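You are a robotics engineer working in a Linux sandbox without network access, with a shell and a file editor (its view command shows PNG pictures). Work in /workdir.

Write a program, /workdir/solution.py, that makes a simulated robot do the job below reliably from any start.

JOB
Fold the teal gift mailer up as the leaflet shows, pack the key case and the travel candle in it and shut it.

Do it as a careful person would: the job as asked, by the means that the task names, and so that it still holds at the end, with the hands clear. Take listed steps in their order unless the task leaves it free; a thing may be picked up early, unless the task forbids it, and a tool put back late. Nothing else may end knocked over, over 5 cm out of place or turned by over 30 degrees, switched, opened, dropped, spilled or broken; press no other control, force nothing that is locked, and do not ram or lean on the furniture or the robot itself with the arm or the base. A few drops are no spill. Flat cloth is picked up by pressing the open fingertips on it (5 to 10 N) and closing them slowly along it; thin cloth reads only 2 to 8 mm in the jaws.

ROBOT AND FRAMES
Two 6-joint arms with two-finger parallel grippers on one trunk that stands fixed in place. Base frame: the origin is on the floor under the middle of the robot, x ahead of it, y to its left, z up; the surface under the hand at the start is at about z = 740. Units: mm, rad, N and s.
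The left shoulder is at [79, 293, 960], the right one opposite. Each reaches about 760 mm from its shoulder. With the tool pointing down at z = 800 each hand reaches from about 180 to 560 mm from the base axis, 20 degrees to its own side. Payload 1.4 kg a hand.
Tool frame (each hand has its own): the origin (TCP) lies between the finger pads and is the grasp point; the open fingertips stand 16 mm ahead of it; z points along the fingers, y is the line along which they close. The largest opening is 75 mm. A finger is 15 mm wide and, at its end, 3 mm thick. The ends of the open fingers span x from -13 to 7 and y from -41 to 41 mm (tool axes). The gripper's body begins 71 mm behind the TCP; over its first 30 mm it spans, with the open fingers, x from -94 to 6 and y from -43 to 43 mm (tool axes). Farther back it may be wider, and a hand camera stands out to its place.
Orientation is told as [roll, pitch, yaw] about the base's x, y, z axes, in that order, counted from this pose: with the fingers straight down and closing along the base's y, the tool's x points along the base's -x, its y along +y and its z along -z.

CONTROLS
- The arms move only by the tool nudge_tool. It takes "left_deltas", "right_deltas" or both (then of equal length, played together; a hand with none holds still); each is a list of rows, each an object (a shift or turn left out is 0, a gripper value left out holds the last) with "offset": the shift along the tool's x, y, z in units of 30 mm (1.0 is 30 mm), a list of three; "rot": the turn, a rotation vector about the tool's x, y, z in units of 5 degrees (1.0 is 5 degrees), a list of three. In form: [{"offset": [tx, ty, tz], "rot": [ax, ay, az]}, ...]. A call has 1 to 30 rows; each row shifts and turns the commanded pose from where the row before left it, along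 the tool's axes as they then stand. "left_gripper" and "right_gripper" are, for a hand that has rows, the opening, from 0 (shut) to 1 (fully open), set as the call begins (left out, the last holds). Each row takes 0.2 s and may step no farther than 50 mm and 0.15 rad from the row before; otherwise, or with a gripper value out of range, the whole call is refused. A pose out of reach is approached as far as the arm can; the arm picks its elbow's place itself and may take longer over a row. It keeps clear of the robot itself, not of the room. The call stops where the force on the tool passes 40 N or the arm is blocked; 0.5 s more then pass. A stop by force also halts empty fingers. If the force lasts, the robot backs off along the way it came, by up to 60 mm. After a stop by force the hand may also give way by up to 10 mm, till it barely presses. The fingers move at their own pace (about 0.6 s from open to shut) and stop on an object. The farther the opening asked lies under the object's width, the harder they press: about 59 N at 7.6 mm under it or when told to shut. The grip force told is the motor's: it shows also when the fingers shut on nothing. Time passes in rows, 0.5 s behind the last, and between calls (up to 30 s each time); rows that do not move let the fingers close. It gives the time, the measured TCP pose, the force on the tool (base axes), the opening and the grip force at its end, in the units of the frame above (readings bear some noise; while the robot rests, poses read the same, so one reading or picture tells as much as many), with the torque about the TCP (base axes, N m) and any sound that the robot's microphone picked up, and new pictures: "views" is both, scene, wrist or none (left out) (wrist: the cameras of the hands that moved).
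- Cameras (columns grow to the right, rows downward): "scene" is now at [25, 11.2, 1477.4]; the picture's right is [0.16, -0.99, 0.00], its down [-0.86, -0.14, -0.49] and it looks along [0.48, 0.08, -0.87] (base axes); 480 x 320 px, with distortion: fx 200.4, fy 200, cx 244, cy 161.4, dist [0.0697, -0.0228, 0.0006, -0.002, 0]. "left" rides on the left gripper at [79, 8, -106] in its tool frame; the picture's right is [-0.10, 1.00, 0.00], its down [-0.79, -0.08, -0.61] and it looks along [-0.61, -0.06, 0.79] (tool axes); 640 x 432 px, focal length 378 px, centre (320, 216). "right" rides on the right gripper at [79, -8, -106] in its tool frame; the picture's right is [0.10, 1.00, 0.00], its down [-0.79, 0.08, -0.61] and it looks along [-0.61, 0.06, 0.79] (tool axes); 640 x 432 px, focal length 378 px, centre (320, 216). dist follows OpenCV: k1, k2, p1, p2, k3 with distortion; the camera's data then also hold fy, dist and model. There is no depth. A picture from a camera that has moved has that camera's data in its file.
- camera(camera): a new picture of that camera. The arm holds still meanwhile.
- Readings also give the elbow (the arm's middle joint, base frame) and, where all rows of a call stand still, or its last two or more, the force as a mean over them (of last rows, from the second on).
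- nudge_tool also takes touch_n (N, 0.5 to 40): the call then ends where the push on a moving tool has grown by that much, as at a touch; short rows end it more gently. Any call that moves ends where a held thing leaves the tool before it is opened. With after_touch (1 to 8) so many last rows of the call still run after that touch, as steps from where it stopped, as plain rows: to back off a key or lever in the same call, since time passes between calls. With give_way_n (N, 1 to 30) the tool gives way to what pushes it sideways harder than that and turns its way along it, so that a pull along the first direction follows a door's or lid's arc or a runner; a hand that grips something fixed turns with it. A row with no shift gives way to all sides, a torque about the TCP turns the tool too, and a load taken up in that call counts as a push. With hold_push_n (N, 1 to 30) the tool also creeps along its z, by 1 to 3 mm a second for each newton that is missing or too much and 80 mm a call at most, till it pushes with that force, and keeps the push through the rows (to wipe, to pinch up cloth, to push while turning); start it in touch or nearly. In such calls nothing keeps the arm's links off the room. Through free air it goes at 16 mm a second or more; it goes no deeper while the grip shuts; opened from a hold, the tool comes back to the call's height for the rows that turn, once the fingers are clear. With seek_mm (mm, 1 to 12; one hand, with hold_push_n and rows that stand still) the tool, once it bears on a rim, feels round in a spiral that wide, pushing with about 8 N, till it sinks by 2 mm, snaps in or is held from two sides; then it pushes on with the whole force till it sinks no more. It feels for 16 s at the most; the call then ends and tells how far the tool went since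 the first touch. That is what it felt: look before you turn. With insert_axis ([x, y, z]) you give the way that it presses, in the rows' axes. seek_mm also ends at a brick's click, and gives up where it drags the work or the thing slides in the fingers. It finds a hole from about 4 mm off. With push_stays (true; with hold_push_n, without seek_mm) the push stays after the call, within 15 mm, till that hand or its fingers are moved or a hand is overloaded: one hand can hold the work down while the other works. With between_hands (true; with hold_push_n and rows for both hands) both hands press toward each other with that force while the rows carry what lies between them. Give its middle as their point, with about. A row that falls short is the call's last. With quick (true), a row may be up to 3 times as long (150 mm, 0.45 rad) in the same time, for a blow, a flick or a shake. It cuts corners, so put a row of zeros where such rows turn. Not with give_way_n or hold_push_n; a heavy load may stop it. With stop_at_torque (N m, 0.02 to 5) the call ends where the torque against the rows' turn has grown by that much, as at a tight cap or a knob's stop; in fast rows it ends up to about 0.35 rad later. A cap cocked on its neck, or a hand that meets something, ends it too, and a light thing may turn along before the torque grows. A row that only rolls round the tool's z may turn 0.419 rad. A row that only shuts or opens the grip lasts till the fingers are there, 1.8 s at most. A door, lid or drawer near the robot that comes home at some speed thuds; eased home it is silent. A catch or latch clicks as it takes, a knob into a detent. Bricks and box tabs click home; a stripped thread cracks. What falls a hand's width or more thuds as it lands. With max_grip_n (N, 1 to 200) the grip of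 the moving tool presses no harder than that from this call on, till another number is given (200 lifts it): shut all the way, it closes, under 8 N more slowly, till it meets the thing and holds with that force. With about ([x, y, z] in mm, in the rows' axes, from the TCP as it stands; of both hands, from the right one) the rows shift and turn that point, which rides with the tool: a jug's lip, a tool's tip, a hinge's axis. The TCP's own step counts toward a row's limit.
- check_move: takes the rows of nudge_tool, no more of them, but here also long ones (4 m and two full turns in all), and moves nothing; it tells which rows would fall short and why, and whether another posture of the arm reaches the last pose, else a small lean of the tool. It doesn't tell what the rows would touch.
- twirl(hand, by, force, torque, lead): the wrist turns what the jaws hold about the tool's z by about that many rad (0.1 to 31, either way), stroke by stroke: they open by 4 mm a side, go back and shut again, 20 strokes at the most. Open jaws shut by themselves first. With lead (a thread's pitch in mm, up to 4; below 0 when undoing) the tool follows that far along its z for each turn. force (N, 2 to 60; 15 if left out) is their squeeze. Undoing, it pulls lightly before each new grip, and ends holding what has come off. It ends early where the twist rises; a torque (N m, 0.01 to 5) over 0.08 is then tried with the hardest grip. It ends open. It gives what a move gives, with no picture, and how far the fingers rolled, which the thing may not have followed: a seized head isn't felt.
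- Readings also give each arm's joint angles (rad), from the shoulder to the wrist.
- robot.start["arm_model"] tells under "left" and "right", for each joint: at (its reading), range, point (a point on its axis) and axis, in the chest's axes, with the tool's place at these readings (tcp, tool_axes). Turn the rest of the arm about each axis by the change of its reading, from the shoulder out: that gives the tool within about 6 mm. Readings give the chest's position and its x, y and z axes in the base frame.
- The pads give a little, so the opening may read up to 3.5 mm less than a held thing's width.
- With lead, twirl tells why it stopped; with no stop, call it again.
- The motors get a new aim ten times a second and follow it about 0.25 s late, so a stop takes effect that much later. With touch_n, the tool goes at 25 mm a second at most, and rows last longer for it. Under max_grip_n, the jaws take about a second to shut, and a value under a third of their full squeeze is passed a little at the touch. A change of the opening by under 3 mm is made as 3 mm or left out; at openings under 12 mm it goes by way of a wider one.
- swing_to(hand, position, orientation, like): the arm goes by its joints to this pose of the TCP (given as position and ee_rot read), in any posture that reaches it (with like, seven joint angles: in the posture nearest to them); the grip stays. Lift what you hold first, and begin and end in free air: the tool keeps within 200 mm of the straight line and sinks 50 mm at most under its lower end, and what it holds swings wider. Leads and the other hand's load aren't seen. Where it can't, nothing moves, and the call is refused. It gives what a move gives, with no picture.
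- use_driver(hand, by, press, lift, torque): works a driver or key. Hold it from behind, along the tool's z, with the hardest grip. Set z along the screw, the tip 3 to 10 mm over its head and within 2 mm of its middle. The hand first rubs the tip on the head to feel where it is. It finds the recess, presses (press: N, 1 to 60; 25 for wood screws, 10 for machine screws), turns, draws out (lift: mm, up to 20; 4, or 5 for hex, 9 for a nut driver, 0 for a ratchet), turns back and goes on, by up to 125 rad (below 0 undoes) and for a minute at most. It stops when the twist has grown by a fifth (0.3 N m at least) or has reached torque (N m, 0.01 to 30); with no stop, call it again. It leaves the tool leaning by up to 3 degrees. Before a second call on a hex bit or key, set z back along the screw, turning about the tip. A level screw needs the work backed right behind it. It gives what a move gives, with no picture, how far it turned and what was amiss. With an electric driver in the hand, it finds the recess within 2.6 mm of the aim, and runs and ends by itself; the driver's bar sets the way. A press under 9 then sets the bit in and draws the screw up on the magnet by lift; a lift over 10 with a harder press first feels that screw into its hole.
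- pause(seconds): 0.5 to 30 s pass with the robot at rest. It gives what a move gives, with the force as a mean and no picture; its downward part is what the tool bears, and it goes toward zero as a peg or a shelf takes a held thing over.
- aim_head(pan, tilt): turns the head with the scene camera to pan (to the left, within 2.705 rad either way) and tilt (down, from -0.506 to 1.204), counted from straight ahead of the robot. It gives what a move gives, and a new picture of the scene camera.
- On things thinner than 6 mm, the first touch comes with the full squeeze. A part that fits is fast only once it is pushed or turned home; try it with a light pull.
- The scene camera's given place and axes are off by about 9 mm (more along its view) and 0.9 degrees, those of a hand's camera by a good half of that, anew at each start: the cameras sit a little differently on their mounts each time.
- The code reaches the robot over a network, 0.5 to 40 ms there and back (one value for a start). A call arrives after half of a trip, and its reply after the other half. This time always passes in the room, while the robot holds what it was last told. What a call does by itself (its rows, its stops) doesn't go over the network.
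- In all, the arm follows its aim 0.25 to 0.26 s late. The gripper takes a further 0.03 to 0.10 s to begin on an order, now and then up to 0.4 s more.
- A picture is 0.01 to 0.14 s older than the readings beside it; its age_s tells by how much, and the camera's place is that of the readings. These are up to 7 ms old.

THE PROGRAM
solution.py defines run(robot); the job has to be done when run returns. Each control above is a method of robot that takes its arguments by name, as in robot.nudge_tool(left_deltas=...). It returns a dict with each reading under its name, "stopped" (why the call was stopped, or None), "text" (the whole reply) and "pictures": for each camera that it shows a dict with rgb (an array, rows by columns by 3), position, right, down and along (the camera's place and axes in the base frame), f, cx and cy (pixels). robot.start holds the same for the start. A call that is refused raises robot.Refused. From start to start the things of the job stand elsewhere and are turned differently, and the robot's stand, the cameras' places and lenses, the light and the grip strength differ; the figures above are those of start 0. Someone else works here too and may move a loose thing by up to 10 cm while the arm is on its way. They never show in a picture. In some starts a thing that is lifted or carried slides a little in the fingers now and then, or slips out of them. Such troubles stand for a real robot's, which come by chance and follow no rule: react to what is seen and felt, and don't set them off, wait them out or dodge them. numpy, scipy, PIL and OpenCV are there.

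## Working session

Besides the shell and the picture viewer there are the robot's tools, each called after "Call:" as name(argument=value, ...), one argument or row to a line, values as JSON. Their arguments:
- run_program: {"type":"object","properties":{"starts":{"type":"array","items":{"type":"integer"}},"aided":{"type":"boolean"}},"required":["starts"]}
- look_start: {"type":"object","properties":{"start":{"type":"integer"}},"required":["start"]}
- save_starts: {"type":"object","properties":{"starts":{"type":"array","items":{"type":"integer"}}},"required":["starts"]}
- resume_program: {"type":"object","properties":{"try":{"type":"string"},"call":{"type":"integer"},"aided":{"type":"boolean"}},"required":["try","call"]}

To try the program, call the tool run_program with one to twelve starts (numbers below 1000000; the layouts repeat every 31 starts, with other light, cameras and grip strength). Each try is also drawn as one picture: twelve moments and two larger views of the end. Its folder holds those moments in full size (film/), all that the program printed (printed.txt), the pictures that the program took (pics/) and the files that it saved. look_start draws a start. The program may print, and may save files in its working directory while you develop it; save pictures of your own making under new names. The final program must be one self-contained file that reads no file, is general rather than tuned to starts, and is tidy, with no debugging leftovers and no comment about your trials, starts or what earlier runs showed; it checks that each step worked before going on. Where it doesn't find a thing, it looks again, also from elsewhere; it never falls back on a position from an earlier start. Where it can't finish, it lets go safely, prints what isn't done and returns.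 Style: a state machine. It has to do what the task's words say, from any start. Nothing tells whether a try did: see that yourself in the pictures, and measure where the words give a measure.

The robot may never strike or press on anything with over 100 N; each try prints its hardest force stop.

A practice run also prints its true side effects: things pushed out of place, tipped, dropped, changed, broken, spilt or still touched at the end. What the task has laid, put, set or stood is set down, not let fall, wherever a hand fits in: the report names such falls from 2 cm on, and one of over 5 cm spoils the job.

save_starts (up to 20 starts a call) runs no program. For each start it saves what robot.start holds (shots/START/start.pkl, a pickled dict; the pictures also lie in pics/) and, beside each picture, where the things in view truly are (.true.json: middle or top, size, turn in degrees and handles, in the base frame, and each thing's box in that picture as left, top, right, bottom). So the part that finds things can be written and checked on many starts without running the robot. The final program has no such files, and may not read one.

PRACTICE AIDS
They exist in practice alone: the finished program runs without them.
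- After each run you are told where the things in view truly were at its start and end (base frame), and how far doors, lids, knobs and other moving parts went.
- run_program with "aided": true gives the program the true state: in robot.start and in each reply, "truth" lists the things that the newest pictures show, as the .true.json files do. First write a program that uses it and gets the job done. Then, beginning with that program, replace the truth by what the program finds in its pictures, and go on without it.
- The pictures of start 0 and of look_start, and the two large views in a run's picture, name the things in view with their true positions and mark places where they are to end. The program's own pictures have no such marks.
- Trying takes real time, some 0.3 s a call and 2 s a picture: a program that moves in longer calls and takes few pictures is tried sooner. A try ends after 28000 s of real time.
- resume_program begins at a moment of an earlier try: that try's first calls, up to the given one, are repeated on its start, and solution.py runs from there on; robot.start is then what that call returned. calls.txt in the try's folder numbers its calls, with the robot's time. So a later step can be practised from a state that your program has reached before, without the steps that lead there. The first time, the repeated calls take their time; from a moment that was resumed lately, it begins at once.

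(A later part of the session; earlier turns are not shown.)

```bash
cd /workdir; cat dev/lib_open.py; cat dev/lib_run.py; cat dev/x.py
```

```text
# ---------------------------------------------------------------- finding and laying out

HEAD = (0.0, 1.05)
PIVOT = vec(0, 60, 0)       # the blank is turned about this point of it
LOOKS = ((130, -50, 5, 0), (70, -20, 15, 20), (70, -90, 0, -10), (90, -70, 25, 10), (60, 0, 5, 35))  # height, yaw, lean, roll
PRESS_POINTS = np.array(mirrored([(0, -72), (105, -73), (178, 0), (120, 0), (105, 75), (92, 168), (35, 228)]) + [(0, 60)], float)
PACKING_LEAN = 30


def pivot_of(place):
    return place[:2] + (rot_z(place[2]) @ PIVOT)[:2]


def place_with(pivot, yaw):
    return vec(*(pivot - (rot_z(yaw) @ PIVOT)[:2]), yaw)


def apart(a, b):
    """About how far the mailer's rim lies apart at these two places."""
    return np.linalg.norm(a[:2] - b[:2]) + 2.5 * abs(wrap(a[2] - b[2]))


class Grasp:
    """How an arm takes an item: where the hand's back faces, its lean, and how far along the item its tips lie."""

    def __init__(self, arm, heading, lean, along):
        self.arm, self.heading, self.lean, self.along = arm, heading, lean, along

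    def goal(self, at, height, turned=0.0, push=0.0):
        return Site(self.arm, at, self.heading + turned).goal(self.along, 0, height, 0, self.lean, push=(0, 0, -push))

    def view_of(self, at):
        """A goal from which the hand's camera sees the item: with the hand steep if it reaches that, else drawn back."""
        steep, back = (Site(self.arm, at, self.heading).goal(self.along - 80 * np.tan(np.radians(lean)), 0, 85, 0, lean)
                       for lean in (min(self.lean, 8), self.lean))
        return steep if self.arm.can([steep]) else back


class Layout:
    """Knows where things are, and moves the flat blank and the items about."""

    def __init__(self, robot):
        self.body = Body(robot)
        self.left, self.right = self.arms = self.body.arms
        self.play = self.body.play
        self.place, self.work_place = None, None
        self.angles = dict.fromkeys(CREASES, 0.0)
        self.items = make_items()
        self.series = []

    def other(self, arm):
        return self.right if arm is self.left else self.left

    def aside(self, arm, ahead=280, out=490):
        """The path that takes a hand out of the scene camera's view of the table."""
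        return arm.path().push(NO_PUSH).over(Site(arm).goal(ahead, out, 240), 170 if self.angles['back'] > 10 else 90)

    def viewpoints(self):
        """Pictures of the table: first as things stand, then with the hands and the head elsewhere."""
        yield self.body.look()
        for pan, ahead, out in ((0, 280, 490), (0.35, 420, 620), (-0.35, 280, 330)):
            self.play(*(self.aside(arm, ahead, out) for arm in self.arms))
            self.body.aim_head(pan, HEAD[1])
            view = self.body.look()
            self.body.aim_head(*HEAD)
            yield view
        self.play(*(self.aside(arm) for arm in self.arms))

    # ------------------------------------------------------------ the flat blank

    def find_blank(self):
        for view in self.viewpoints():
            place, seen = search_blank(view, (450, -30), 300, np.arange(-180, 180, 5.0))
            shape, quality = fine_fit(view, Shape(search_blank(view, place, 12, place[2] + np.arange(-4, 5.0), 2.0)[0]), ())
            self.trace('blank', shape.place, seen, quality)
            if seen > 0.75 and quality > 0.75:
                self.place = shape.place
                return view
        raise Failure('the flat blank is not to be seen')

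    def fit_mounts(self):
        for ahead, out, height in ((380, 330, 150), (360, 430, 110), (400, 250, 110)):
            arms = [arm for arm in self.arms if not arm.mount_fitted]
            if arms:
                self.play(*(arm.path(75).over(Site(arm).goal(ahead, out, height), 100) for arm in arms))
            for arm in arms:
                mount = fit_mount(arm.name, [self.body.look(arm)])
                arm.mount, arm.mount_fitted = mount or arm.mount, bool(mount)
                self.trace('mount', arm.mount[0], arm.mount_fitted)

    def look_goal(self, arm, height, yaw, lean, roll):
        """A goal within reach from which the hand's camera looks as squarely at the blank as it can."""
        p, R, _ = Site(arm).goal(0, 0, height, yaw, lean, roll)
        eye, along = p + R @ arm.mount[0], R @ arm.mount[1][:, 2]
        best = pivot_of(self.place) - (eye + along * (TABLE - eye[2]) / along[2])[:2]
        best[0] = min(best[0], 430)
        goals = (Site(arm, at).goal(0, 0, height, yaw, lean, roll) for at in np.linspace(best, (380, 200 * arm.side), 12))
        return next((goal for goal in goals if arm.can([goal])), None)

    def calibrate_on_blank(self, looks):
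        """Looks at the blank with both hands' cameras, and fits the arms and the scene camera to what they see."""
        before, sightings = self.place, []
        for arm in self.arms:
            for goal in filter(None, (self.look_goal(arm, *look) for look in looks)):
                self.play(arm.path(75).over(goal, 60), self.aside(self.other(arm)))
                view = self.body.look(arm)
                found = camera_over_blank(view, search_blank(view, before, 50, before[2] + np.arange(-12, 13.0, 2))[0])
                sightings += [(view, found)] if found else []
            self.play(self.aside(arm))
        view = self.find_blank()
        head = camera_over_blank(view, self.place)
        counts = [sum(seen.arm is arm for seen, _ in sightings) for arm in self.arms]
        if apart(before, self.place) > 4:
            raise Failure('the blank has been moved')
        if not head or min(counts) < 2:
            raise Failure('the blank does not show clearly')
        self.series.append((before, sightings))
        places, misfit = calibrate(self.arms, self.series)
        self.trace('calibrated', counts, places[-1], misfit)
        if misfit > 2.5:
            self.series.pop()
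            raise Failure('the pictures of the blank do not agree')
        self.place = places[-1]
        origin, axes = box_frame(self.place)
        self.body.correct_head(view, origin + axes @ head[0], axes @ head[1])

    def drawing(self, arm, track):
        """The goals with which a hand presses on the blank and draws it along the track; None if out of reach."""
        pushes = np.c_[2.6 * unit(np.gradient(track, axis=0)) * (1, arm.side), np.full(len(track), -6)]
        options = ([Site(arm, at).goal(0, 0, 3, 0, lean, roll, push=push) for at, push in zip(track, pushes)]
                   for lean in (14, 26, 3, 40, -10) for roll in (12, 28))
        return next((goals for goals in options if arm.can(goals[::4])), None)

    def strokes(self):
        """Ways to draw the blank toward the work place, the best first. It takes two hands far apart to turn it."""
        miss, start = wrap(self.work_place[2] - self.place[2]), pivot_of(self.place)
        shift = pivot_of(self.work_place) - (abs(miss) > 60) * vec(25, 10) - start

        def tracks(by):
            places = [place_with(start + t * shift, self.place[2] + t * by) for t in np.linspace(0, 1.15, 9)]
            return np.stack([PRESS_POINTS @ rot_z(place[2])[:2, :2].T + place[:2] for place in places], 1)

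        for limit in (50, 30) if np.linalg.norm(shift) < 70 else (10,):
            own = tracks(np.clip(miss, -limit, limit))
            span = (own[:, None, :, 1] - own[None, :, :, 1]).min(-1)
            for i, k in zip(*np.unravel_index(np.argsort(-span, None)[:25], span.shape)):
                if span[i, k] > 170:
                    yield {self.left: own[i], self.right: own[k]}
        for track in sorted(tracks(0), key=lambda track: np.linalg.norm(track[0] - start)):
            yield {self.left if track[4, 1] > 0 else self.right: track}

    def slide_blank(self):
        for tracks in self.strokes():
            ways = {arm: self.drawing(arm, track) for arm, track in tracks.items()}
            if all(ways.values()):
                self.play(*(arm.path(0).over((way[0][0] + (0, 0, 18), way[0][1], NO_PUSH), 50) for arm, way in ways.items()))
                self.play(*(arm.path().shift((0, 0, -18), step=9).push((0, 0, -6)).to(*way, step=30) for arm, way in ways.items()))
                self.play(*(self.aside(arm, 320, 400) for arm in ways))
                return
        raise Failure('the blank is out of reach')

    # ------------------------------------------------------------ the items

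    def find(self, item):
        for view in self.viewpoints():
            others = [other.place for other in self.items if other is not item and other.place is not None]
            place, score = find_item(view, item, (450, 0), 620, others)
            self.trace('item', item.name, place, score)
            if score > 0.5:
                item.place = place
                return view
        raise Failure('the %s is not to be seen' % item.name)

    def room_needed(self, grid):
        """For each point of the grid, how far it lies outside the room that the mailer and the fingertips need."""
        needed = (np.linalg.norm(grid - pivot_of(self.work_place) + (12, 5), axis=-1) < 255) \
            | (np.linalg.norm(grid - FRONT_ON, axis=-1) < 235)
        step = grid[0, 1, 0] - grid[0, 0, 0]
        needed = needed.astype(np.uint8)
        for shift in np.linspace((0, 0), pivot_of(self.work_place) - pivot_of(self.place), 8):
            for *_, outline in PANELS.values():
                corners = outline @ rot_z(self.place[2])[:2, :2].T + self.place[:2] + shift - grid[0, 0]
                cv2.fillPoly(needed, [np.round(corners / step).astype(np.int32)], 1)
        return cv2.distanceTransform(1 - needed, cv2.DIST_L2, 5) * step

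    def in_the_way(self, item, view):
        grid = free_table(view)[0]
        nearest = np.linalg.norm(grid - item.place[:2], axis=-1).argmin()
        return self.room_needed(grid).flat[nearest] < item.radius + 12

    def grasp_for(self, item, for_packing):
        """The best way to take the item that the robot allows, or None."""
        headings = np.arange(-180, 180, 10.0) if item.round else wrap(item.place[2] + vec(0, 180))
        leans = (PACKING_LEAN,) if for_packing else (30, 20, 40, 10, 50, 0, -12, -22)
        shifts = (0,) if for_packing or item.round else (0, 22, -22)
        options = [(abs(heading) / 3 + abs(lean - PACKING_LEAN) + 2 * abs(shift) + 150 * (arm.side * item.place[1] < 0),
                    Grasp(arm, heading, lean, shift + item.grip_at * lean / PACKING_LEAN))
                   for arm in self.arms for heading in headings for lean in leans for shift in shifts]
        for _, grasp in sorted(options, key=lambda option: option[0]):
            goals = [grasp.view_of(item.place), grasp.goal(item.place, 35), grasp.goal(item.place, 6)]
            if grasp.arm.can(goals, 12) and self.body.allows(grasp.arm, goals):
                return grasp
        return None

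    def pick(self, item, grasp):
        """Takes the item, after a close look at where it lies now."""
        arm = grasp.arm
        self.play(arm.path(75).over(grasp.view_of(item.place), 100), self.aside(self.other(arm)))
        place, score = find_item(self.body.look(arm), item, item.place, 50)
        self.trace('close look', item.name, arm.name, grasp.heading, grasp.lean, place, score)
        if score < 0.45 or np.linalg.norm(place[:2] - item.place[:2]) > 22:
            raise Failure('the %s is no longer where it was seen' % item.name)
        item.place = place
        grasp.heading += 0 if item.round else wrap(place[2] - grasp.heading, 180)
        self.play(arm.path().to(grasp.goal(place, 32), step=20))
        self.body.settle(arm, within=1.5)
        self.play(arm.path().to(grasp.goal(place, 7), step=8))
        if arm.tip()[2] > TABLE + 13:
            raise Failure('the fingers have come down on the %s' % item.name)
        self.play(arm.path(0).wait(3), max_grip_n=30)
        self.trace('gripped', arm.tip(), arm.width)
        self.check_hold(arm, item)
        arm.load = item
        self.play(arm.path().shift((0, 0, 11), step=6))
        self.check_hold(arm, item)

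    def check_hold(self, arm, item):
        if not -6 < arm.width - item.width < 3:
            raise Failure('the %s is not in the hand' % item.name)

    def let_go(self, arm, opening):
        arm.load = None
        self.play(arm.path(opening).push(NO_PUSH).wait(2), max_grip_n=200)

    def free_spots(self, view, item):
        """Places on the bare table, out of the way, where the item can lie; the best come first."""
        grid, bare = free_table(view)
        bare = cv2.morphologyEx(bare.astype(np.uint8), cv2.MORPH_CLOSE, np.ones((2, 2), np.uint8))
        bare[np.linalg.norm(grid - item.place[:2], axis=-1) < item.radius + 25] = 1
        room = np.minimum(cv2.distanceTransform(bare, cv2.DIST_L2, 5) * 8 - 5, self.room_needed(grid) - 25)
        spots = grid[room > item.radius]
        cost = np.linalg.norm(np.abs(spots) - (400, 380), axis=-1) + 0.5 * np.linalg.norm(spots - item.place[:2], axis=-1)
        return spots[np.argsort(cost)]

    def set_aside(self, item, view):
        """Carries the item, just over the table, to a free place where it is easy to take."""
        spots, grasp = self.free_spots(view, item), self.grasp_for(item, False)
        if not grasp:
            raise Failure('the %s is out of reach' % item.name)
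        self.pick(item, grasp)
        arm, others = grasp.arm, [other.place[:2] for other in self.items if other is not item and other.place is not None]
        for spot in spots[spots[:, 1] * arm.side > 0][:600:6]:
            track = np.linspace(item.place[:2], spot, 9)
            height = 40 if any(np.linalg.norm(track - other, axis=1).min() < 150 for other in others) else 18
            for turned in (-grasp.heading, -grasp.heading / 2, 0):
                way = [grasp.goal(at, height, turned * k / 8) for k, at in enumerate(track)]
                if arm.can(way[2:]) and self.body.allows(arm, way, 0):
                    self.play(arm.path().to(*way, step=24, turn_step=5))
                    self.check_hold(arm, item)
                    self.play(arm.path().to(grasp.goal(spot, 12, turned), step=8).to(grasp.goal(spot, 6, turned, 1), step=3))
                    self.let_go(arm, 75)
                    self.trace('set aside', spot, turned)
                    self.play(self.aside(arm))
                    return
        raise Failure('there is no free place for the %s' % item.name)


# ---------------------------------------------------------------- the state machine

def expect(condition, trouble):
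    if not condition:
        raise Failure(trouble)


class Machine(Job):
    """Each state does its part, checks it and names the state that follows."""

    def survey(self):
        self.play(*(self.aside(arm) for arm in self.arms))
        self.body.aim_head(*HEAD)
        self.fit_mounts()
        self.play(*(self.aside(arm) for arm in self.arms))
        self.work_place = vec(max(455, near_edge(self.find_blank()) + 168), -30, 180)
        self.calibrate_on_blank(LOOKS[:3])
        return 'clear_table'

    def clear_table(self):
        views = [self.find(item) for item in self.items]
        for item, view in zip(self.items, views):
            if self.in_the_way(item, view):
                self.set_aside(item, view)
                return 'clear_table'
        return 'line_up'

    def line_up(self):
        self.find_blank()
        if apart(self.place, self.work_place) < 20:
            return 'calibrate'
        self.slide_blank()
        return 'line_up'

    def calibrate(self):
        self.calibrate_on_blank(LOOKS)
        return 'front_wall'

    def front_wall(self):
        self.raise_front()
        self.hands_off()
        self.look_over('front')
        expect(self.angles['front'] > 76, 'the front wall does not stand')
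        return 'back_wall'

    def back_wall(self):
        self.raise_back()
        self.hands_off()
        self.look_over('back')
        expect(self.angles['back'] > 72, 'the back wall does not stand')
        return 'turn_round'

    def turn_round(self):
        self.face_front()
        self.hands_off()
        self.look_over('back')
        expect(apart(self.place, vec(*FRONT_ON, -90)) < 35, 'the mailer does not face the robot')
        return 'left_ears'

    def ears(self, arm):
        names = [(wall + ' ear', -arm.side) for wall in ('back', 'front')]
        self.hold_floor(self.other(arm))
        for wall, name in zip(('back', 'front'), names):
            if self.angles[name] < 55:
                self.fold_ear(arm, wall)
        self.hands_off()
        self.look_over('back', *names)
        expect(all(self.angles[name] > 55 for name in names), 'an ear is not folded in')
        self.angles.update(dict.fromkeys(names, 86.0))

    def left_ears(self):
        self.ears(self.left)
        return 'right_ears'

    def right_ears(self):
        self.ears(self.right)
        return 'right_wall'

    def side_wall(self, arm):
        holder, outer = self.other(arm), ('outer', -arm.side)
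        self.hold_floor(holder)
        self.raise_side(arm)
        self.hands_off()
        self.look_over('back', outer)
        expect(self.angles[outer] > 20, 'the side wall has not come up')
        self.hold_lid(holder)
        if arm is self.right:
            self.nudge_front(arm)
        clicks = self.body.clicks
        self.roll_side(arm)
        self.release_lid(holder)
        self.hands_off()
        self.look_over('back', outer)
        if self.body.clicks == clicks:
            self.press_side(arm)
            self.hands_off()
            self.look_over('back', outer)
        expect(self.body.clicks > clicks and self.angles[outer] > 82, 'the side wall is not locked')
        self.angles.update({outer: 90, 'front': 89, 'back': 89})

    def right_wall(self):
        self.side_wall(self.right)
        return 'left_wall'

    def left_wall(self):
        self.side_wall(self.left)
        return 'pack'

    def pack(self):
        for item, half in zip(self.items, (-1, 1)):
            if not self.is_filled(self.body.look(), half):
                view = self.find(item)
                grasp = self.grasp_for(item, True)
                if grasp:
                    self.pick(item, grasp)
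                    self.put_in(grasp.arm, item, half)
                else:
                    self.set_aside(item, view)
                self.play(*(self.aside(arm) for arm in self.arms))
                self.look_over()
                return 'pack'
        return 'left_wing'

    def wing(self, arm):
        holder, name = self.other(arm), ('wing', -arm.side)
        self.hold_wall(holder)
        self.confirm(12)
        self.fold_wing(arm)
        self.release_wall(holder)
        self.hands_off()
        self.look_over(name)
        expect(self.angles[name] > 72, 'a wing of the lid is not folded')

    def left_wing(self):
        self.wing(self.left)
        return 'right_wing'

    def right_wing(self):
        self.wing(self.right)
        return 'tuck_flap'

    def tuck_flap(self):
        self.hold_wall(self.left)
        self.slide_box(self.left, (475, 90), 15)
        self.confirm(30)
        self.fold_tuck(self.right)
        self.play(self.stand_by(self.right))
        self.slide_box(self.left, (402, -20))
        self.release_wall(self.left)
        self.hands_off()
        self.look_over('lid', 'tuck')
        expect(self.angles['tuck'] > 40, 'the tuck flap is not folded')
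        return 'shut'

    def shut(self):
        self.shut_lid(self.right)
        self.play(self.lift_off(self.right, 30))
        self.play(*(self.aside(arm) for arm in self.arms))
        self.body.pause(2)
        self.look_over('lid')
        expect(self.angles['lid'] > 84, 'the lid is not shut')
        return 'done'
def experiment(j):
    state = 'survey'; fails = 0
    while state != 'done':
        note('==', state, j.spy.n)
        try: state = getattr(j, state)()
        except Failure as e:
            note('FAIL', e); print('FAIL', state, j.spy.n, str(e)[:100]); fails += 1
            if fails > 2 or state not in ('survey', 'clear_table', 'line_up', 'calibrate', 'pack'): break
            for a in j.arms: a.load = None
            j.play(*(a.path(75).push(NO_PUSH) for a in j.arms)); j.play(*(j.aside(a) for a in j.arms))
            for a in j.arms: j.body.renew_aim(a)
    print(state)
```

```bash
cd /workdir; cat dev/dbg.py dev/dry.py; cat /tmp/t6.py; cat dev/show.py dev/zoom.py dev/mk.sh
```

```text
# ---------------------------------------------------------------- development only
import pickle, os, copy
np.set_printoptions(precision=1, suppress=True, linewidth=170)
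LOG = []; PICS = []; TRUTH = {}
NAMES = {'front wall': 'front', 'back wall': 'back', 'lid': 'lid', 'tuck flap': 'tuck'}
for _w, _s in (('left', -1), ('right', 1)):
    NAMES.update({f'{_w} {a}': (b, _s) for a, b in (('outer wall', 'outer'), ('wall top', 'top'), ('inner wall', 'inner'), ('front ear', 'front ear'), ('back ear', 'back ear'), ('lid wing', 'wing'))})
def short(c): return c[:2] if isinstance(c, str) else ''.join(w[0] for w in c[0].split()) + 'LR'[c[1] > 0]
DUMMY = {h + k: v for h in SIDE for k, v in (('_position', (330, 300 * SIDE[h], 900)), ('_ee_rot', (0, 0, 0)), ('_width', 0), ('_contact_force', (0, 0, 0)))}
class Spy:
    def __init__(s, robot):
        s.r = robot; s.start = dict(DUMMY, **robot.start); s.Refused = robot.Refused; s.n = 0; s.body = s.job = None; s.time = 0; s.eat(robot.start)
    def eat(s, r):
        s.time = r.get('time', s.time)
        for t in r.get('truth') or []: TRUTH[t['name'].replace('teal gift mailer', '').strip()] = dict(t, n=s.n)
        for l in r.get('text', '').split('\n'):
            if s.n and ('sound' in l or 'heard' in l or 'click' in l or 'thud' in l): note('   SOUND', s.n + OFFSET[0], l[:150])
    def __getattr__(s, name):
        def call(**kw):
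            r = getattr(s.r, name)(**kw); s.n += 1; s.eat(r)
            e = dict(n=s.n + OFFSET[0], name=name, reply={k: v for k, v in r.items() if k != 'pictures'})
            if s.body: e['arms'] = {a.name: dict(sent=a.sent, goal=a.goal, way=a.way.copy(), lead=a.lead.copy(), err=a.err.copy(), mount=a.mount, q=a.q, width=a.width) for a in s.body.arms}
            if s.job:
                e['job'] = copy.deepcopy({k: v for k, v in s.job.__dict__.items() if k not in ('body', 'left', 'right', 'arms', 'play', 'spy', 'series', 'items', 'only') and not callable(v)})
                e['items'] = [dict(i.__dict__) for i in s.job.items]; e['body'] = dict(head_fix=s.body.head_fix, clicks=s.body.clicks)
            e['kw'] = kw; LOG.append(e)
            for c, p in (r.get('pictures') or {}).items(): PICS.append(dict(p, cam=c, log=len(LOG) - 1, n=s.n + OFFSET[0]))
            return r
        return call
def true_angles(since=-1): return {c: TRUTH[n]['now'] for n, c in NAMES.items() if n in TRUTH and TRUTH[n]['n'] > since}
def true_place(n):
    t = TRUTH['']; P = [(0, 0)]; Q = [t['centre'][:2]]
    for name, c in NAMES.items():
        if name in TRUTH and TRUTH[name]['n'] == t['n'] and PANELS[c][0] == 'floor': P.append(PANELS[c][1][:2]); Q.append(TRUTH[name]['pivot'][:2])
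    P, Q = np.array(P, float), np.array(Q, float)
    return least_squares(lambda x: np.r_[(P @ rot_z(x[2])[:2, :2].T + x[:2] - Q).ravel(), x[2] - t['yaw']], vec(*t['centre'][:2], t['yaw'])).x
def dump(): pickle.dump((LOG, PICS), open('log.pkl', 'wb'))
OFFSET = [0]
import builtins
FILE = []
def note(*a):
    FILE.append(' '.join(f'{x:.2f}' if isinstance(x, float) else str(x) for x in a)); open('trace.txt', 'w').write('\n'.join(FILE) + '\n')
class Dev(Machine):
    quiet = False; only = ()
    def __init__(s, robot):
        s.spy = Spy(robot); Machine.__init__(s, s.spy); s.spy.body = s.body; s.spy.job = s; s.bias = np.zeros(3)
    def trace(s, label, *more):
        if s.quiet: return
        a = true_angles(s.spy.n - 1); t = TRUTH.get('', {})
        note(f'{s.spy.n + OFFSET[0]} {s.spy.time:.0f}s', label, *more, ' '.join(f'{short(c)}={v:.0f}' for c, v in a.items() if abs(v) > 1.6 and (not s.only or short(c) in s.only)), '|', *((true_place(0), t['tilt'] or '') if t.get('n') == s.spy.n else ()),
              *(vec(*TRUTH[i.name]['centre'], TRUTH[i.name]['yaw']) for i in s.items if any(m is i.name for m in more) and i.name in TRUTH))
    def checkpoint(s, name): print('CHECKPOINT', name, 'call', s.spy.n + OFFSET[0])
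    def restore(s, run, call):
        log = pickle.load(open(f'/workdir/runs/{run}/log.pkl', 'rb'))[0]; e = [e for e in log if e['n'] == call][0]; OFFSET[0] = call
        s.__dict__.update(e.get('job', {})); s.body.__dict__.update(e.get('body', {}))
        for i, d in zip(s.items, e.get('items', ())): i.__dict__.update(d)
        for a in s.arms:
            a.__dict__.update(e['arms'][a.name]); a.q_goal = a.joints_for(a.goal)
            if 'now the measured' in str([x for x in log if x['n'] == call][0]['reply'].get('stopped')): print('RESTORED AT A STOP')
            a.update([x for x in log if x['n'] <= call and 'left_position' in x['reply']][-1]['reply'])
def run(robot):
    job = Dev(robot)
    try: experiment(job)
    except Failure as e: print('FAIL', e)
    finally: dump()
# offline dry run: perfect arms, prints reach margins and clearances for each play()
import sys,pickle
src=''.join(open('/workdir/dev/'+f).read() for f in ('lib_geom.py','lib_see.py','lib_fit.py','lib_arm.py','lib_open.py','lib_job.py','lib_run.py') if __import__('os').path.exists('/workdir/dev/'+f))
exec(src)
from scipy.spatial import ConvexHull
np.set_printoptions(precision=1,suppress=True,linewidth=170)
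def short(c): return c[:2] if isinstance(c, str) else ''.join(w[0] for w in c[0].split()) + 'LR'[c[1] > 0]
PTS={}
for n,(pa,at,ax,ol) in PANELS.items():
    g=np.stack(np.meshgrid(np.arange(ol[:,0].min(),ol[:,0].max(),6),np.arange(ol[:,1].min(),ol[:,1].max(),6)),-1).reshape(-1,2)
    g=[p for p in g if cv2.pointPolygonTest(ol.astype('f4'),tuple(map(float,p)),False)>0]
    for a,b in zip(ol,np.roll(ol,-1,0)): g+=list(np.linspace(a,b,int(np.linalg.norm(b-a)/2.5)+2))
    PTS[n]=np.c_[np.array(g),np.full(len(g),1.3)]
HC={}
def hulls(w):
    w=round(w)
    if w not in HC:
        H=hand_hulls(w);pts=[]
        for h in H:
            c=ConvexHull(h)
            for s in c.simplices:
                for a,b in((0,1),(1,2),(0,2)):pts+=list(np.linspace(h[s[a]],h[s[b]],6))
        HC[w]=[ConvexHull(h).equations for h in H],np.unique(np.round(pts),axis=0)
    return HC[w]
PART=['tip','fing','tip','fing','rail','body','wrist','cam']
def gap(goal,w,pts):
    l=(pts-goal[0])@goal[1];d=[(l@e[:,:3].T+e[:,3]).max(1).min() for e in hulls(w)[0]];k=int(np.argmin(d));return d[k],PART[k]
def world_pts(place,angles):
    o,A=box_frame(place);return {n:(PTS[n]@R.T+t)@A.T+o for n,(R,t) in panel_frames(angles).items()}
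class Fake:
    def __init__(s):
        s.start=pickle.load(open('/workdir/shots/3/start.pkl','rb'))
class Dry(Machine):
    verbose=True
    def __init__(s,place,**angles):
        Job.__init__(s,Fake());s.place=vec(*place);s.play=s.body.play=s.fake_play;s.body.settle=lambda*a,**k:None;s.t=0;s.body.pause=s.fake_pause;s.body.look=lambda*a:None
        for a in s.arms:a.goal=Site(a).goal(330,300,140);a.q=a.joints_for(a.goal)
    def fake_pause(s,t):s.t+=t
    def trace(s,label,*m):
        if s.verbose:print('--',label,round(s.t))
    def look_over(s,*a,**k):pass
    def confirm(s,*a,**k):pass
    def fake_play(s,*paths,**o):
        n=max(1,*(len(p.goals) for p in paths));s.t+=0.2*n+0.5*np.ceil(n/30);W=world_pts(s.place,s.angles);out=[]
        for p in paths:
            p.wait(n-len(p.goals))
            if p.grip is not None:p.arm.width=max(p.grip,0)
        G={a:[a.goal]*n for a in s.arms};G.update({p.arm:p.goals for p in paths})
        for p in paths:
            a=p.arm;Q=np.array([a.joints_for(g) for g in p.goals]);m=np.minimum(Q-JOINT_LOW,JOINT_HIGH-Q);k,j=np.unravel_index(m.argmin(),m.shape)
            t=f'{a.name[0].upper()}'
            if m.min()<0.15:t+=f' JOINT{j+1} {m.min():.2f}@{k}'
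            C=[arm_chain(a.name,q+a.jacobian(q)@g[2]/JOINT_STIFFNESS)[-1] for q,g in zip(Q,p.goals)]
            for nm,at,top in (('WRISTX',(-44,0,-166.3),975),('CAMX',(79,0,-106),900)):
                wx=min([999]+[x[0] for x in (c[0]+c[1]@at for c in C) if x[2]<top])
                if wx<220:t+=f' {nm} {wx:.0f}'
            low=min(((hulls(a.width)[1][hulls(a.width)[1][:,2]<-20]@g[1].T+g[0])[:,2].min()-TABLE) for g in p.goals)
            if low<22:t+=f' low {low:.0f}'
            for name,pts in W.items():
                if np.ptp(pts[:,2])<3 and pts[:,2].max()<TABLE+4:continue
                d=[gap(g,a.width,pts) for g in p.goals];k=int(np.argmin([x[0] for x in d]))
                if d[k][0]<9:t+=f' {short(name)}:{d[k][1]} {d[k][0]-1.3:.0f}@{k}'
            out.append(t)
        d=[min(gap(l,s.left.width,hulls(s.right.width)[1]@r[1].T+r[0])[0],gap(r,s.right.width,hulls(s.left.width)[1]@l[1].T+l[0])[0]) for l,r in zip(G[s.left],G[s.right])]
        wr=min(np.linalg.norm((l[0]-44*l[1][:,0]-166.3*l[1][:,2])-(r[0]-44*r[1][:,0]-166.3*r[1][:,2])) for l,r in zip(G[s.left],G[s.right]))
        if min(d)<70 or wr<170:out.append(f'HANDS {min(d):.0f}@{np.argmin(d)} wr {wr:.0f}')
        for p in paths:p.arm.goal=p.end;p.arm.q=p.arm.q_goal=p.arm.joints_for(p.end)
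        if s.verbose:print(f'   n={n}',' | '.join(out))

SHOTS=[]
def draw(j,goals=None,label='',views=((0,15),(90,8),(0,89)),size=330,sc=0.72):
    """orthographic pictures (azimuth from the robot's side, elevation) of box and hands"""
    o,A=box_frame(j.place);polys=[]
    for n,(R,t) in panel_frames(j.angles).items():
        P=(np.c_[PANELS[n][3],np.full(len(PANELS[n][3]),1.3)]@R.T+t)@A.T+o;polys.append((P,(120,110,20),True))
    for a,col in ((j.left,(60,60,220)),(j.right,(60,160,60))):
        g=(goals or {}).get(a,a.goal)
        for h in hand_hulls(a.width):polys.append((h@g[1].T+g[0],col,False))
    ims=[]
    for az,el in views:
        V=rot_z(az)@rot_y(el);im=np.full((size,size,3),255,'uint8');c=o+(0,0,90)
        for P,col,fill in polys:
            q=(P-c)@V;uv=np.round((np.c_[-q[:,1],-q[:,2]]*sc+size/2)*4).astype('i4')
            if not fill:uv=cv2.convexHull(uv)
            ov=im.copy();cv2.fillPoly(ov,[uv],col,shift=2);im=cv2.addWeighted(ov,0.13,im,0.87,0);cv2.polylines(im,[uv],True,col,1,cv2.LINE_AA,2)
        ims.append(im)
    im=np.vstack(ims);cv2.putText(im,label,(3,14),0,0.5,(0,0,0),1);SHOTS.append(im)
def save_shots():cv2.imwrite('/workdir/v/a.png',np.hstack(SHOTS))
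exec(open('/workdir/dev/dry.py').read())
j=Dry(eval(sys.argv[1]))
for a in j.arms:a.goal=Site(a).goal(280,490,240)
for st in sys.argv[2].split(','):
    print('=====',st);getattr(j,st)()
import sys,glob,cv2,numpy as np,os
# usage: show.py RUN idx,idx.. [cols] [scale]   (indices into pics taken after the start; 'all')
run=sorted(glob.glob(f'runs/{sys.argv[1]}*'))[-1] if sys.argv[1]!='last' else sorted(glob.glob('runs/*'),key=lambda s:int(os.path.basename(s).split('_')[0]))[-1]
fs=sorted([f for f in glob.glob(run+'/pics/*.png') if not os.path.basename(f).startswith('000')],key=lambda f:(int(os.path.basename(f).split('_')[0]),f))
a=sys.argv[2]
idx=range(len(fs)) if a=='all' else (range(len(fs))[slice(*[int(x) if x else None for x in a.split(':')])] if ':' in a else [int(i) for i in a.split(',')])
cols=int(sys.argv[3]) if len(sys.argv)>3 else 2;sc=float(sys.argv[4]) if len(sys.argv)>4 else 1
W,H=int(640*sc),int(432*sc);ims=[]
for i in idx:
    im=cv2.imread(fs[i])
    if 'scene' in fs[i]: pass
    im=cv2.resize(im,(W,H),interpolation=cv2.INTER_AREA if sc<1 and 'scene' not in fs[i] else cv2.INTER_CUBIC)
    im=(255*(im/255.)**0.75).astype('uint8')
    cv2.putText(im,f'{i}:'+os.path.basename(fs[i])[:-4],(3,14),0,0.5,(0,0,255),1);ims.append(im)
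while len(ims)%cols:ims.append(np.zeros((H,W,3),'uint8'))
cv2.imwrite('v/a.png',np.vstack([np.hstack(ims[i:i+cols]) for i in range(0,len(ims),cols)]));print(run,len(fs))
import sys,glob,cv2,numpy as np,os
# zoom.py RUN idx,.. x0 y0 w h scale cols
run=sorted(glob.glob(f'runs/{sys.argv[1]}*'))[-1] if sys.argv[1]!='last' else sorted(glob.glob('runs/*'),key=lambda s:int(os.path.basename(s).split('_')[0]))[-1]
fs=sorted([f for f in glob.glob(run+'/pics/*.png') if not os.path.basename(f).startswith('000')],key=lambda f:(int(os.path.basename(f).split('_')[0]),f))
x,y,w,h,sc,cols=map(int,sys.argv[3:9]);ims=[]
for i in map(int,sys.argv[2].split(',')):
    im=cv2.resize(cv2.imread(fs[i])[y:y+h,x:x+w],None,fx=sc,fy=sc,interpolation=cv2.INTER_CUBIC);im=(255*(im/255.)**0.7).astype('uint8')
    cv2.putText(im,f'{i}',(3,14),0,0.5,(0,0,255),1);ims.append(im)
while len(ims)%cols:ims.append(ims[0]*0)
cv2.imwrite('v/a.png',np.vstack([np.hstack(ims[i:i+cols]) for i in range(0,len(ims),cols)]))
#!/bin/bash
# mk.sh exp.py : library + debug + experiment -> solution.py
cd /workdir; cat dev/lib_geom.py dev/lib_see.py dev/lib_fit.py dev/lib_arm.py dev/lib_open.py dev/lib_job.py $(ls dev/lib_run.py 2>/dev/null) dev/dbg.py $1 > solution.py; python3 -m py_compile solution.py
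```

```bash
cd /workdir; cat dev/lib_see.py dev/lib_fit.py
```

```text
# ---------------------------------------------------------------- pictures

class View:
    """A picture with its camera. Hand cameras are placed by the arm's calibration."""

    def __init__(self, picture, arm=None):
        self.rgb = picture['rgb']
        self.f = vec(picture['f'], picture.get('fy', picture['f']))
        self.centre = vec(picture['cx'], picture['cy'])
        self.dist = np.array(picture.get('dist', np.zeros(5)), float)
        self.arm = arm
        self.pos = np.array(picture['position'], float)
        self.axes = np.stack([picture['right'], picture['down'], picture['along']], 1)
        if arm:
            self.q, self.way, self.width = arm.q.copy(), arm.way.copy(), arm.width
            self.pos, self.axes = arm.camera_pose(self.q, self.way)
        image = self.rgb.astype(np.float32)
        bright = image.reshape(-1, 3)[::7]
        bright = bright[bright[:, 0] >= np.percentile(bright[:, 0], 93)].mean(0)
        self.image = image / bright
        self.grey = self.image.mean(-1)
        self.red = self.image[..., 0]
        self.hue = (self.image[..., 1:].mean(-1) - self.red) / (self.grey + 0.03)

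    def project(self, points, pos=None, axes=None):
        local = (points - (self.pos if pos is None else pos)) @ (self.axes if axes is None else axes)
        uv = local[..., :2] / np.maximum(local[..., 2:], 5.0)
        if self.dist.any():
            r2 = np.minimum((uv ** 2).sum(-1, keepdims=True), 3.5)
            uv = uv * (1 + r2 * (self.dist[0] + r2 * self.dist[1]))
        return uv * self.f + self.centre

    def sample(self, layer, uv):
        return map_coordinates(layer, [uv[..., 1], uv[..., 0]], order=1, cval=np.nan)

    def top_view(self, layer, grid):
        """The layer as it lies on a grid of points in the room; NaN outside the picture."""
        uv = self.project(grid).astype(np.float32)
        return cv2.remap(layer, uv[..., 0], uv[..., 1], cv2.INTER_LINEAR, borderValue=(np.nan,) * 3)


def plane_grid(centre, half, step, z):
    line = np.arange(-half, half + 0.1, step)
    x, y = np.meshgrid(centre[0] + line, centre[1] + line)
    return np.stack([x, y, np.full_like(x, z)], -1)


def image_normals(view, points, tangents, pos, axes):
    uv = view.project(points, pos, axes)
    t = unit(view.project(points + 0.1 * tangents, pos, axes) - uv)
    return uv, np.c_[-t[:, 1], t[:, 0]]


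def find_steps(view, layer, uv, normals, radius):
    """Along each normal: where the layer rises most, by how much, and the point's offsets."""
    s = np.arange(-radius - 2, radius + 2.1, 0.5)
    values = view.sample(layer, uv[:, None] + normals[:, None] * s[:, None])
    rise = np.nan_to_num(values[:, 4:] - values[:, :-4])
    k = rise.argmax(1)
    inside = (k > 0) & (k < rise.shape[1] - 1)
    k, i = np.clip(k, 1, rise.shape[1] - 2), np.arange(len(k))
    a, b, c = rise[i, k - 1], rise[i, k], rise[i, k + 1]
    offset = s[k + 2] + 0.25 * np.clip((c - a) / (2 * b - a - c + 1e-9), -1, 1)
    return uv + normals * offset[:, None], b * inside


def robust_step(residual, size, scale, spread, so_far):
    """One damped Gauss-Newton step; gives the step, the information matrix and the residuals."""
    r = residual(np.zeros(size))
    J = np.stack([(residual(0.01 * e) - r) / 0.01 for e in np.eye(size)], 1)
    step = np.zeros(size)
    for _ in range(4):
        w = 1 / (scale ** 2 + (r + J @ step) ** 2)
        info = (J.T * w) @ J
        step = np.linalg.solve(info + np.diag(spread ** -2.0), -(J.T * w) @ r - so_far / spread ** 2)
    return step, info, r + J @ step


def fit_mount(hand, views):
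    """Where the camera sits on the hand, from the fingers' outline. None if they don't show clearly."""
    nominal = vec(79.47, 7.72 * SIDE[hand], -105.76)
    x, spread = np.zeros(6), vec(4, 4, 4, 0.5, 0.5, 0.5)

    def mount(x):
        return nominal + x[:3], turn(x[3:]) @ MOUNT_AXES[hand]

    for radius in (45, 35, 25, 15, 8, 4, 3, 3):
        found = []
        for view in views:
            points, tangents = [], []
            for s in (1, -1):
                edge = (FINGER_EDGE + (0, view.width / 2, 0)) * (1, s, 1)
                for a, b, n in zip(edge[:-1], edge[1:], (0, 14, 10, 2, 6, 14)):
                    points += [a + (b - a) * (k + 1) / (n + 1) for k in range(n)]
                    tangents += [s * unit(b - a)] * n
            points = np.array(points)
            uv, normals = image_normals(view, points, np.array(tangents), *mount(x))
            at, rise = find_steps(view, view.image[..., 1], uv, normals, radius)
            good = (rise > 0.1) & (view.sample(view.image[..., 1], at - 2 * normals) < 0.42)
            found.append((view, points[good], normals[good], at[good]))
        step, _, r = robust_step(lambda d: np.concatenate(
            [((v.project(p, *mount(x + d)) - at) * n).sum(1) for v, p, n, at in found]), 6, radius / 4, spread, x)
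        x = x + step
    return mount(x) if (np.abs(r) < 1).sum() > 55 * len(views) else None


def blank_mask(step, half, yaw):
    mask = np.zeros((2 * half + 1,) * 2, np.uint8)
    for _, _, _, outline in PANELS.values():
        cv2.fillPoly(mask, [np.round((outline @ rot_z(yaw)[:2, :2].T / step + half) * 8).astype(np.int32)], 1, shift=3)
    return mask


def search_blank(view, centre, within, yaws, step=4.0):
    """The flat blank's (x, y, yaw) near centre that fits the picture best, and the share of it in view."""
    half = int(290 / step)
    grid = plane_grid(centre, half * step + step * np.ceil(within / step), step, TABLE + CARD)
    hue, grey = view.top_view(view.hue, grid), view.top_view(view.grey, grid)
    teal = hue > 0.4
    vote = teal.astype(np.float32) - ((hue < 0.2) & (grey > 0.55))
    best = None
    for yaw in yaws:
        mask = blank_mask(step, half, yaw)
        rim = cv2.dilate(mask, np.ones((7, 7), np.uint8)) - mask
        _, score, _, (i, j) = cv2.minMaxLoc(cv2.matchTemplate(vote, mask.astype(np.float32) - rim, cv2.TM_CCORR))
        if best is None or score > best[0]:
            seen = (teal[j:j + len(mask), i:i + len(mask)] * mask).sum() / mask.sum()
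            best = (score, vec(*grid[j + half, i + half, :2], yaw), seen)
    return best[1], best[2]


def blank_rim():
    """Points on the flat blank's rim that have open table beside them, with the rim's direction."""
    mask, points, tangents = blank_mask(0.5, 600, 0), [], []
    for _, _, _, outline in PANELS.values():
        for a, b in zip(outline, np.roll(outline, -1, 0)):
            length, t = np.linalg.norm(b - a), unit(b - a)
            for d in np.arange(1.5, length - 1.4, 2.5):
                beside = np.round((a + t * d + np.outer((1.5, 5), (t[1], -t[0]))) * 2 + 600).astype(int)
                if not mask[beside[:, 1], beside[:, 0]].any() and not (abs(a[0]) > 210 and abs(a[1] + t[1] * d) < 12):
                    points.append((*(a + t * d), CARD))
                    tangents.append((*t, 0))
    return np.array(points), np.array(tangents)


RIM = blank_rim()


def camera_over_blank(view, place):
    """The camera's pose in the flat blank's frame and its information matrix, or None."""
    origin, axes = box_frame(place)
    pos, R = axes.T @ (view.pos - origin), axes.T @ view.axes
    x, spread = np.zeros(6), vec(25, 25, 15, 5, 5, 5) if view.arm else vec(25, 25, 12, 0.6, 0.6, 3)
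    for radius in (24, 16, 10, 6, 4, 3, 3) if view.arm else (6, 4, 3, 2, 2):
        uv, normals = image_normals(view, *RIM, pos + x[:3], turn(x[3:]) @ R)
        at, rise = find_steps(view, view.red, uv, normals, radius)
        good = (rise > 0.15) & (view.sample(view.hue, at - min(radius, 3) * normals) > 0.35) \
            & (view.sample(view.grey, at + min(radius, 5) * normals) > 0.45)
        if good.sum() < 40:
            return None
        step, info, r = robust_step(lambda d: ((view.project(RIM[0][good], pos + (x + d)[:3], turn((x + d)[3:]) @ R)
                                                - at[good]) * normals[good]).sum(1), 6, radius / 4, spread, x)
        x = x + step
    if (np.abs(r) < 1).sum() < max(50, 0.7 * len(r)):
        return None
    return pos + x[:3], turn(x[3:]) @ R, info


class Item:
    """A thing to pack: its outline, the part of it that bears a print, and where it was seen last."""

    def __init__(self, name, outline, printed, height, warmth, yaws, grip_at):
        self.name, self.height, self.warmth, self.yaws, self.grip_at = name, height, warmth, yaws, grip_at
        self.outline, self.printed = np.array(outline, float), np.array(printed, float)
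        self.width, self.radius = np.ptp(self.outline[:, 1]), np.linalg.norm(self.outline, axis=1).max()
        self.round = len(yaws) == 1
        self.place = None


def make_items():
    circle, square = np.array([polar(1, a) for a in range(0, 360, 15)]), np.array([(1, 1), (-1, 1), (-1, -1), (1, -1)])
    return [Item('travel candle', 24.5 * circle, 21 * circle, 18, 0.16, [0.0], 3.5),
            Item('key case', square * (37.5, 22.5), square * (29, 13), 17, 0.038, np.arange(-90.0, 90, 6), -7.0)]


def table_like(view, grid):
    """On this grid: how much warmer in colour than the table each point is, and which points are bright enough to tell."""
    image = view.top_view(view.image, grid)
    grey = image.mean(-1)
    warmth = (image[..., 0] - image[..., 2]) / (grey + 0.03)
    usable = (grey > 0.22) & (view.top_view(view.hue, grid) < 0.2)
    plain = usable & (grey > 0.6) & (np.abs(warmth) < 0.12)
    return warmth - (np.median(warmth[plain]) if plain.any() else 0.0), usable & ((grey > 0.4) | (warmth > 0.07))


def over_surroundings(layer, usable, step):
    """What is left of the layer when its patches wider than an item, such as shadows, are taken away."""
    def blurred(values, size):
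        weight = cv2.GaussianBlur(usable.astype(np.float32), (0, 0), size / step)
        return cv2.GaussianBlur(np.where(usable, values, 0).astype(np.float32), (0, 0), size / step) / (weight + 1e-4)

    smooth = np.where(usable, blurred(layer, 3), blurred(np.minimum(layer, 0.06), 12))
    disc = cv2.getStructuringElement(cv2.MORPH_ELLIPSE, (2 * int(36 / step) + 1,) * 2)
    return layer - cv2.morphologyEx(smooth, cv2.MORPH_OPEN, disc)


def search_item(view, item, centre, within, step, yaws=None, but=()):
    """The item's (x, y, yaw) near centre that fits the picture best, and how well (1 at best)."""
    half = int(70 / step)
    grid = plane_grid(centre, half * step + step * np.ceil(within / step), step, TABLE + item.height)
    warmth, usable = table_like(view, grid)
    vote = np.where(usable, np.clip(over_surroundings(warmth, usable, step) / item.warmth - 1, -0.6, 0.6) / 0.6, 0).astype(np.float32)
    for place in but:
        vote[np.linalg.norm(grid[..., :2] - place[:2], axis=-1) < 42] = 0
    foot = (view.pos[:2] - centre[:2]) * item.height / (view.pos[2] - TABLE)

    def filled(points):
        corners = cv2.convexHull(np.round((points / step + half) * 8).astype(np.int32))
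        return cv2.fillConvexPoly(np.zeros((2 * half + 1,) * 2, np.float32), corners, 1, shift=3)

    best = None
    for yaw in item.yaws if yaws is None else yaws:
        top, printed = (points @ rot_z(yaw)[:2, :2].T for points in (item.outline, item.printed))
        whole = filled(np.r_[top, top + foot])
        inside, rim = whole - filled(printed), cv2.dilate(whole, np.ones((2 * int(9 / step) + 1,) * 2)) - whole
        scores = cv2.matchTemplate(vote, inside / inside.sum() - rim / rim.sum(), cv2.TM_CCORR) / 2
        _, score, _, (i, j) = cv2.minMaxLoc(scores)
        if best is None or score > best[1]:
            best = vec(*grid[j + half, i + half, :2], yaw), score
    return best


def find_item(view, item, centre, within, but=()):
    """Searches coarsely, then finely round the best place."""
    place, _ = search_item(view, item, vec(*centre[:2]), within, 3.0, but=but)
    place, _ = search_item(view, item, place, 15, 1.5, but=but)
    return search_item(view, item, place, 4, 0.6, None if item.round else place[2] + np.arange(-6, 6.1, 1.5), but)


def free_table(view):
    """A grid over the table and which of its points show the bare top."""
    grid = plane_grid((500, 0), 640, 8.0, TABLE)
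    warmth, usable = table_like(view, grid)
    return grid[..., :2], usable & (np.abs(warmth) < 0.045) & (view.top_view(view.grey, grid) > 0.55)


def near_edge(view):
    """How far ahead the table begins."""
    grid, bare = free_table(view)
    bare = cv2.morphologyEx(bare.astype(np.uint8), cv2.MORPH_OPEN, np.ones((5, 5), np.uint8)) * (grid[..., 0] > 100)
    return np.percentile(grid[0, bare[np.abs(grid[:, 0, 1]) < 350].argmax(1), 0][bare[np.abs(grid[:, 0, 1]) < 350].any(1)], 20)


def rim_points(outline):
    """Points along an outline, 3 mm apart, with its direction there."""
    sides = [(a + unit(b - a) * d, unit(b - a)) for a, b in zip(outline, np.roll(outline, -1, 0))
             for d in np.arange(2.0, np.linalg.norm(b - a) - 1.9, 3.0)]
    return tuple(np.c_[np.array(column), np.zeros(len(sides))] for column in zip(*sides))


RIMS = {name: rim_points(panel[3]) for name, panel in PANELS.items()}


class Shape:
    """Where the mailer is and how far each of its creases is folded."""

    def __init__(self, place, angles=None):
        self.place, self.angles = np.array(place, float), dict(angles or dict.fromkeys(CREASES, 0.0))

    def changed(self, by):
        """A copy, changed by (x, y, yaw) and then by one number for each crease."""
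        return Shape(self.place + by[:3], {name: self.angles[name] + d for name, d in zip(CREASES, by[3:])})

    def faces(self, eye):
        """For each panel the frame of its face that is turned to the eye, and 1 if that is its inner face, else -1."""
        origin, axes = box_frame(self.place)
        frames = {name: (axes @ R, origin + axes @ t) for name, (R, t) in panel_frames(self.angles).items()}
        return {name: (R, t + CARD * R[:, 2], 1) if R[:, 2] @ (eye - t) > CARD / 2 else (R, t, -1) for name, (R, t) in frames.items()}

    def mask(self, view, scale=1):
        mask = np.zeros(np.array(view.grey.shape) * scale, np.uint8)
        for name, (R, t, _) in self.faces(view.pos).items():
            uv = (view.project(PANELS[name][3] @ R[:, :2].T + t) + 0.5) * scale - 0.5
            cv2.fillPoly(mask, [np.round(np.clip(uv, -3000, 3000) * 8).astype(np.int32)], 1, shift=3)
        return mask


def coarse_fit(view, shape, loose):
    """Shifts the mailer and tries all angles for the loose creases, till it covers the teal in the picture."""
    vote = (view.hue > 0.3).astype(np.float32) - ((view.hue < 0.22) & (view.grey > 0.4))
    vote = cv2.resize(vote, None, fx=2, fy=2)
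    steps = np.eye(3 + len(CREASES))

    def best(changes):
        shapes = [shape.changed(change) for change in changes]
        return max(zip(shapes, changes), key=lambda pair: vote[pair[0].mask(view, 2) > 0].sum() - 0.4 * np.abs(pair[1][3:]).sum())[0]

    for size in (36, 24, 24, 12, 12, 6, 6, 3, 3):
        shape = best([0 * steps[0]] + [s * size * step for s in (1, -1) for step in steps[:3] * vec(1, 1, 0.4)[:, None]])
        if size in (12, 3):
            for name in loose:
                shape = best([(a - shape.angles[name]) * steps[3 + CREASES.index(name)] for a in np.r_[shape.angles[name], 0:121:6]])
    return shape


def fine_fit(view, shape, loose):
    """Fits the mailer's outline to the edges between teal and table. Gives the shape and the share of its outline found."""
    spread = np.r_[6, 6, 3, [10 if name in loose else 2.5 if shape.angles[name] > 10 else 0.7 for name in CREASES]]
    x = np.zeros(len(spread))
    for radius in (4, 3, 2, 2):
        now = shape.changed(x)
        mask, found, count = now.mask(view, 2).astype(np.float32), [], 0
        for name, (R, t, side) in now.faces(view.pos).items():
            uv, normals = image_normals(view, RIMS[name][0] @ R.T + t, side * RIMS[name][1] @ R.T, view.pos, view.axes)
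            covered = [view.sample(mask, (uv + d * normals) * 2 + 0.5) for d in (-2, -1, 1.2, 2.5)]
            at, rise = find_steps(view, view.red, uv, normals, radius)
            rim = (covered[0] + covered[1] > 1.8) & (covered[2] + covered[3] < 0.2) & (view.sample(view.grey, uv + 3 * normals) > 0.35)
            good = rim & (rise > 0.12) & (view.sample(view.hue, at - 2 * normals) > 0.25)
            found.append((name, RIMS[name][0][good], normals[good], at[good]))
            count += rim.sum()

        def residual(d):
            faces = shape.changed(x + d).faces(view.pos)
            return np.concatenate([((view.project(p @ faces[name][0].T + faces[name][1]) - at) * n).sum(1) for name, p, n, at in found])

        step, _, r = robust_step(residual, len(x), radius / 4, spread, x)
        x = x + step
    return shape.changed(x), (np.abs(r) < 0.7).sum() / max(count, 60)
```

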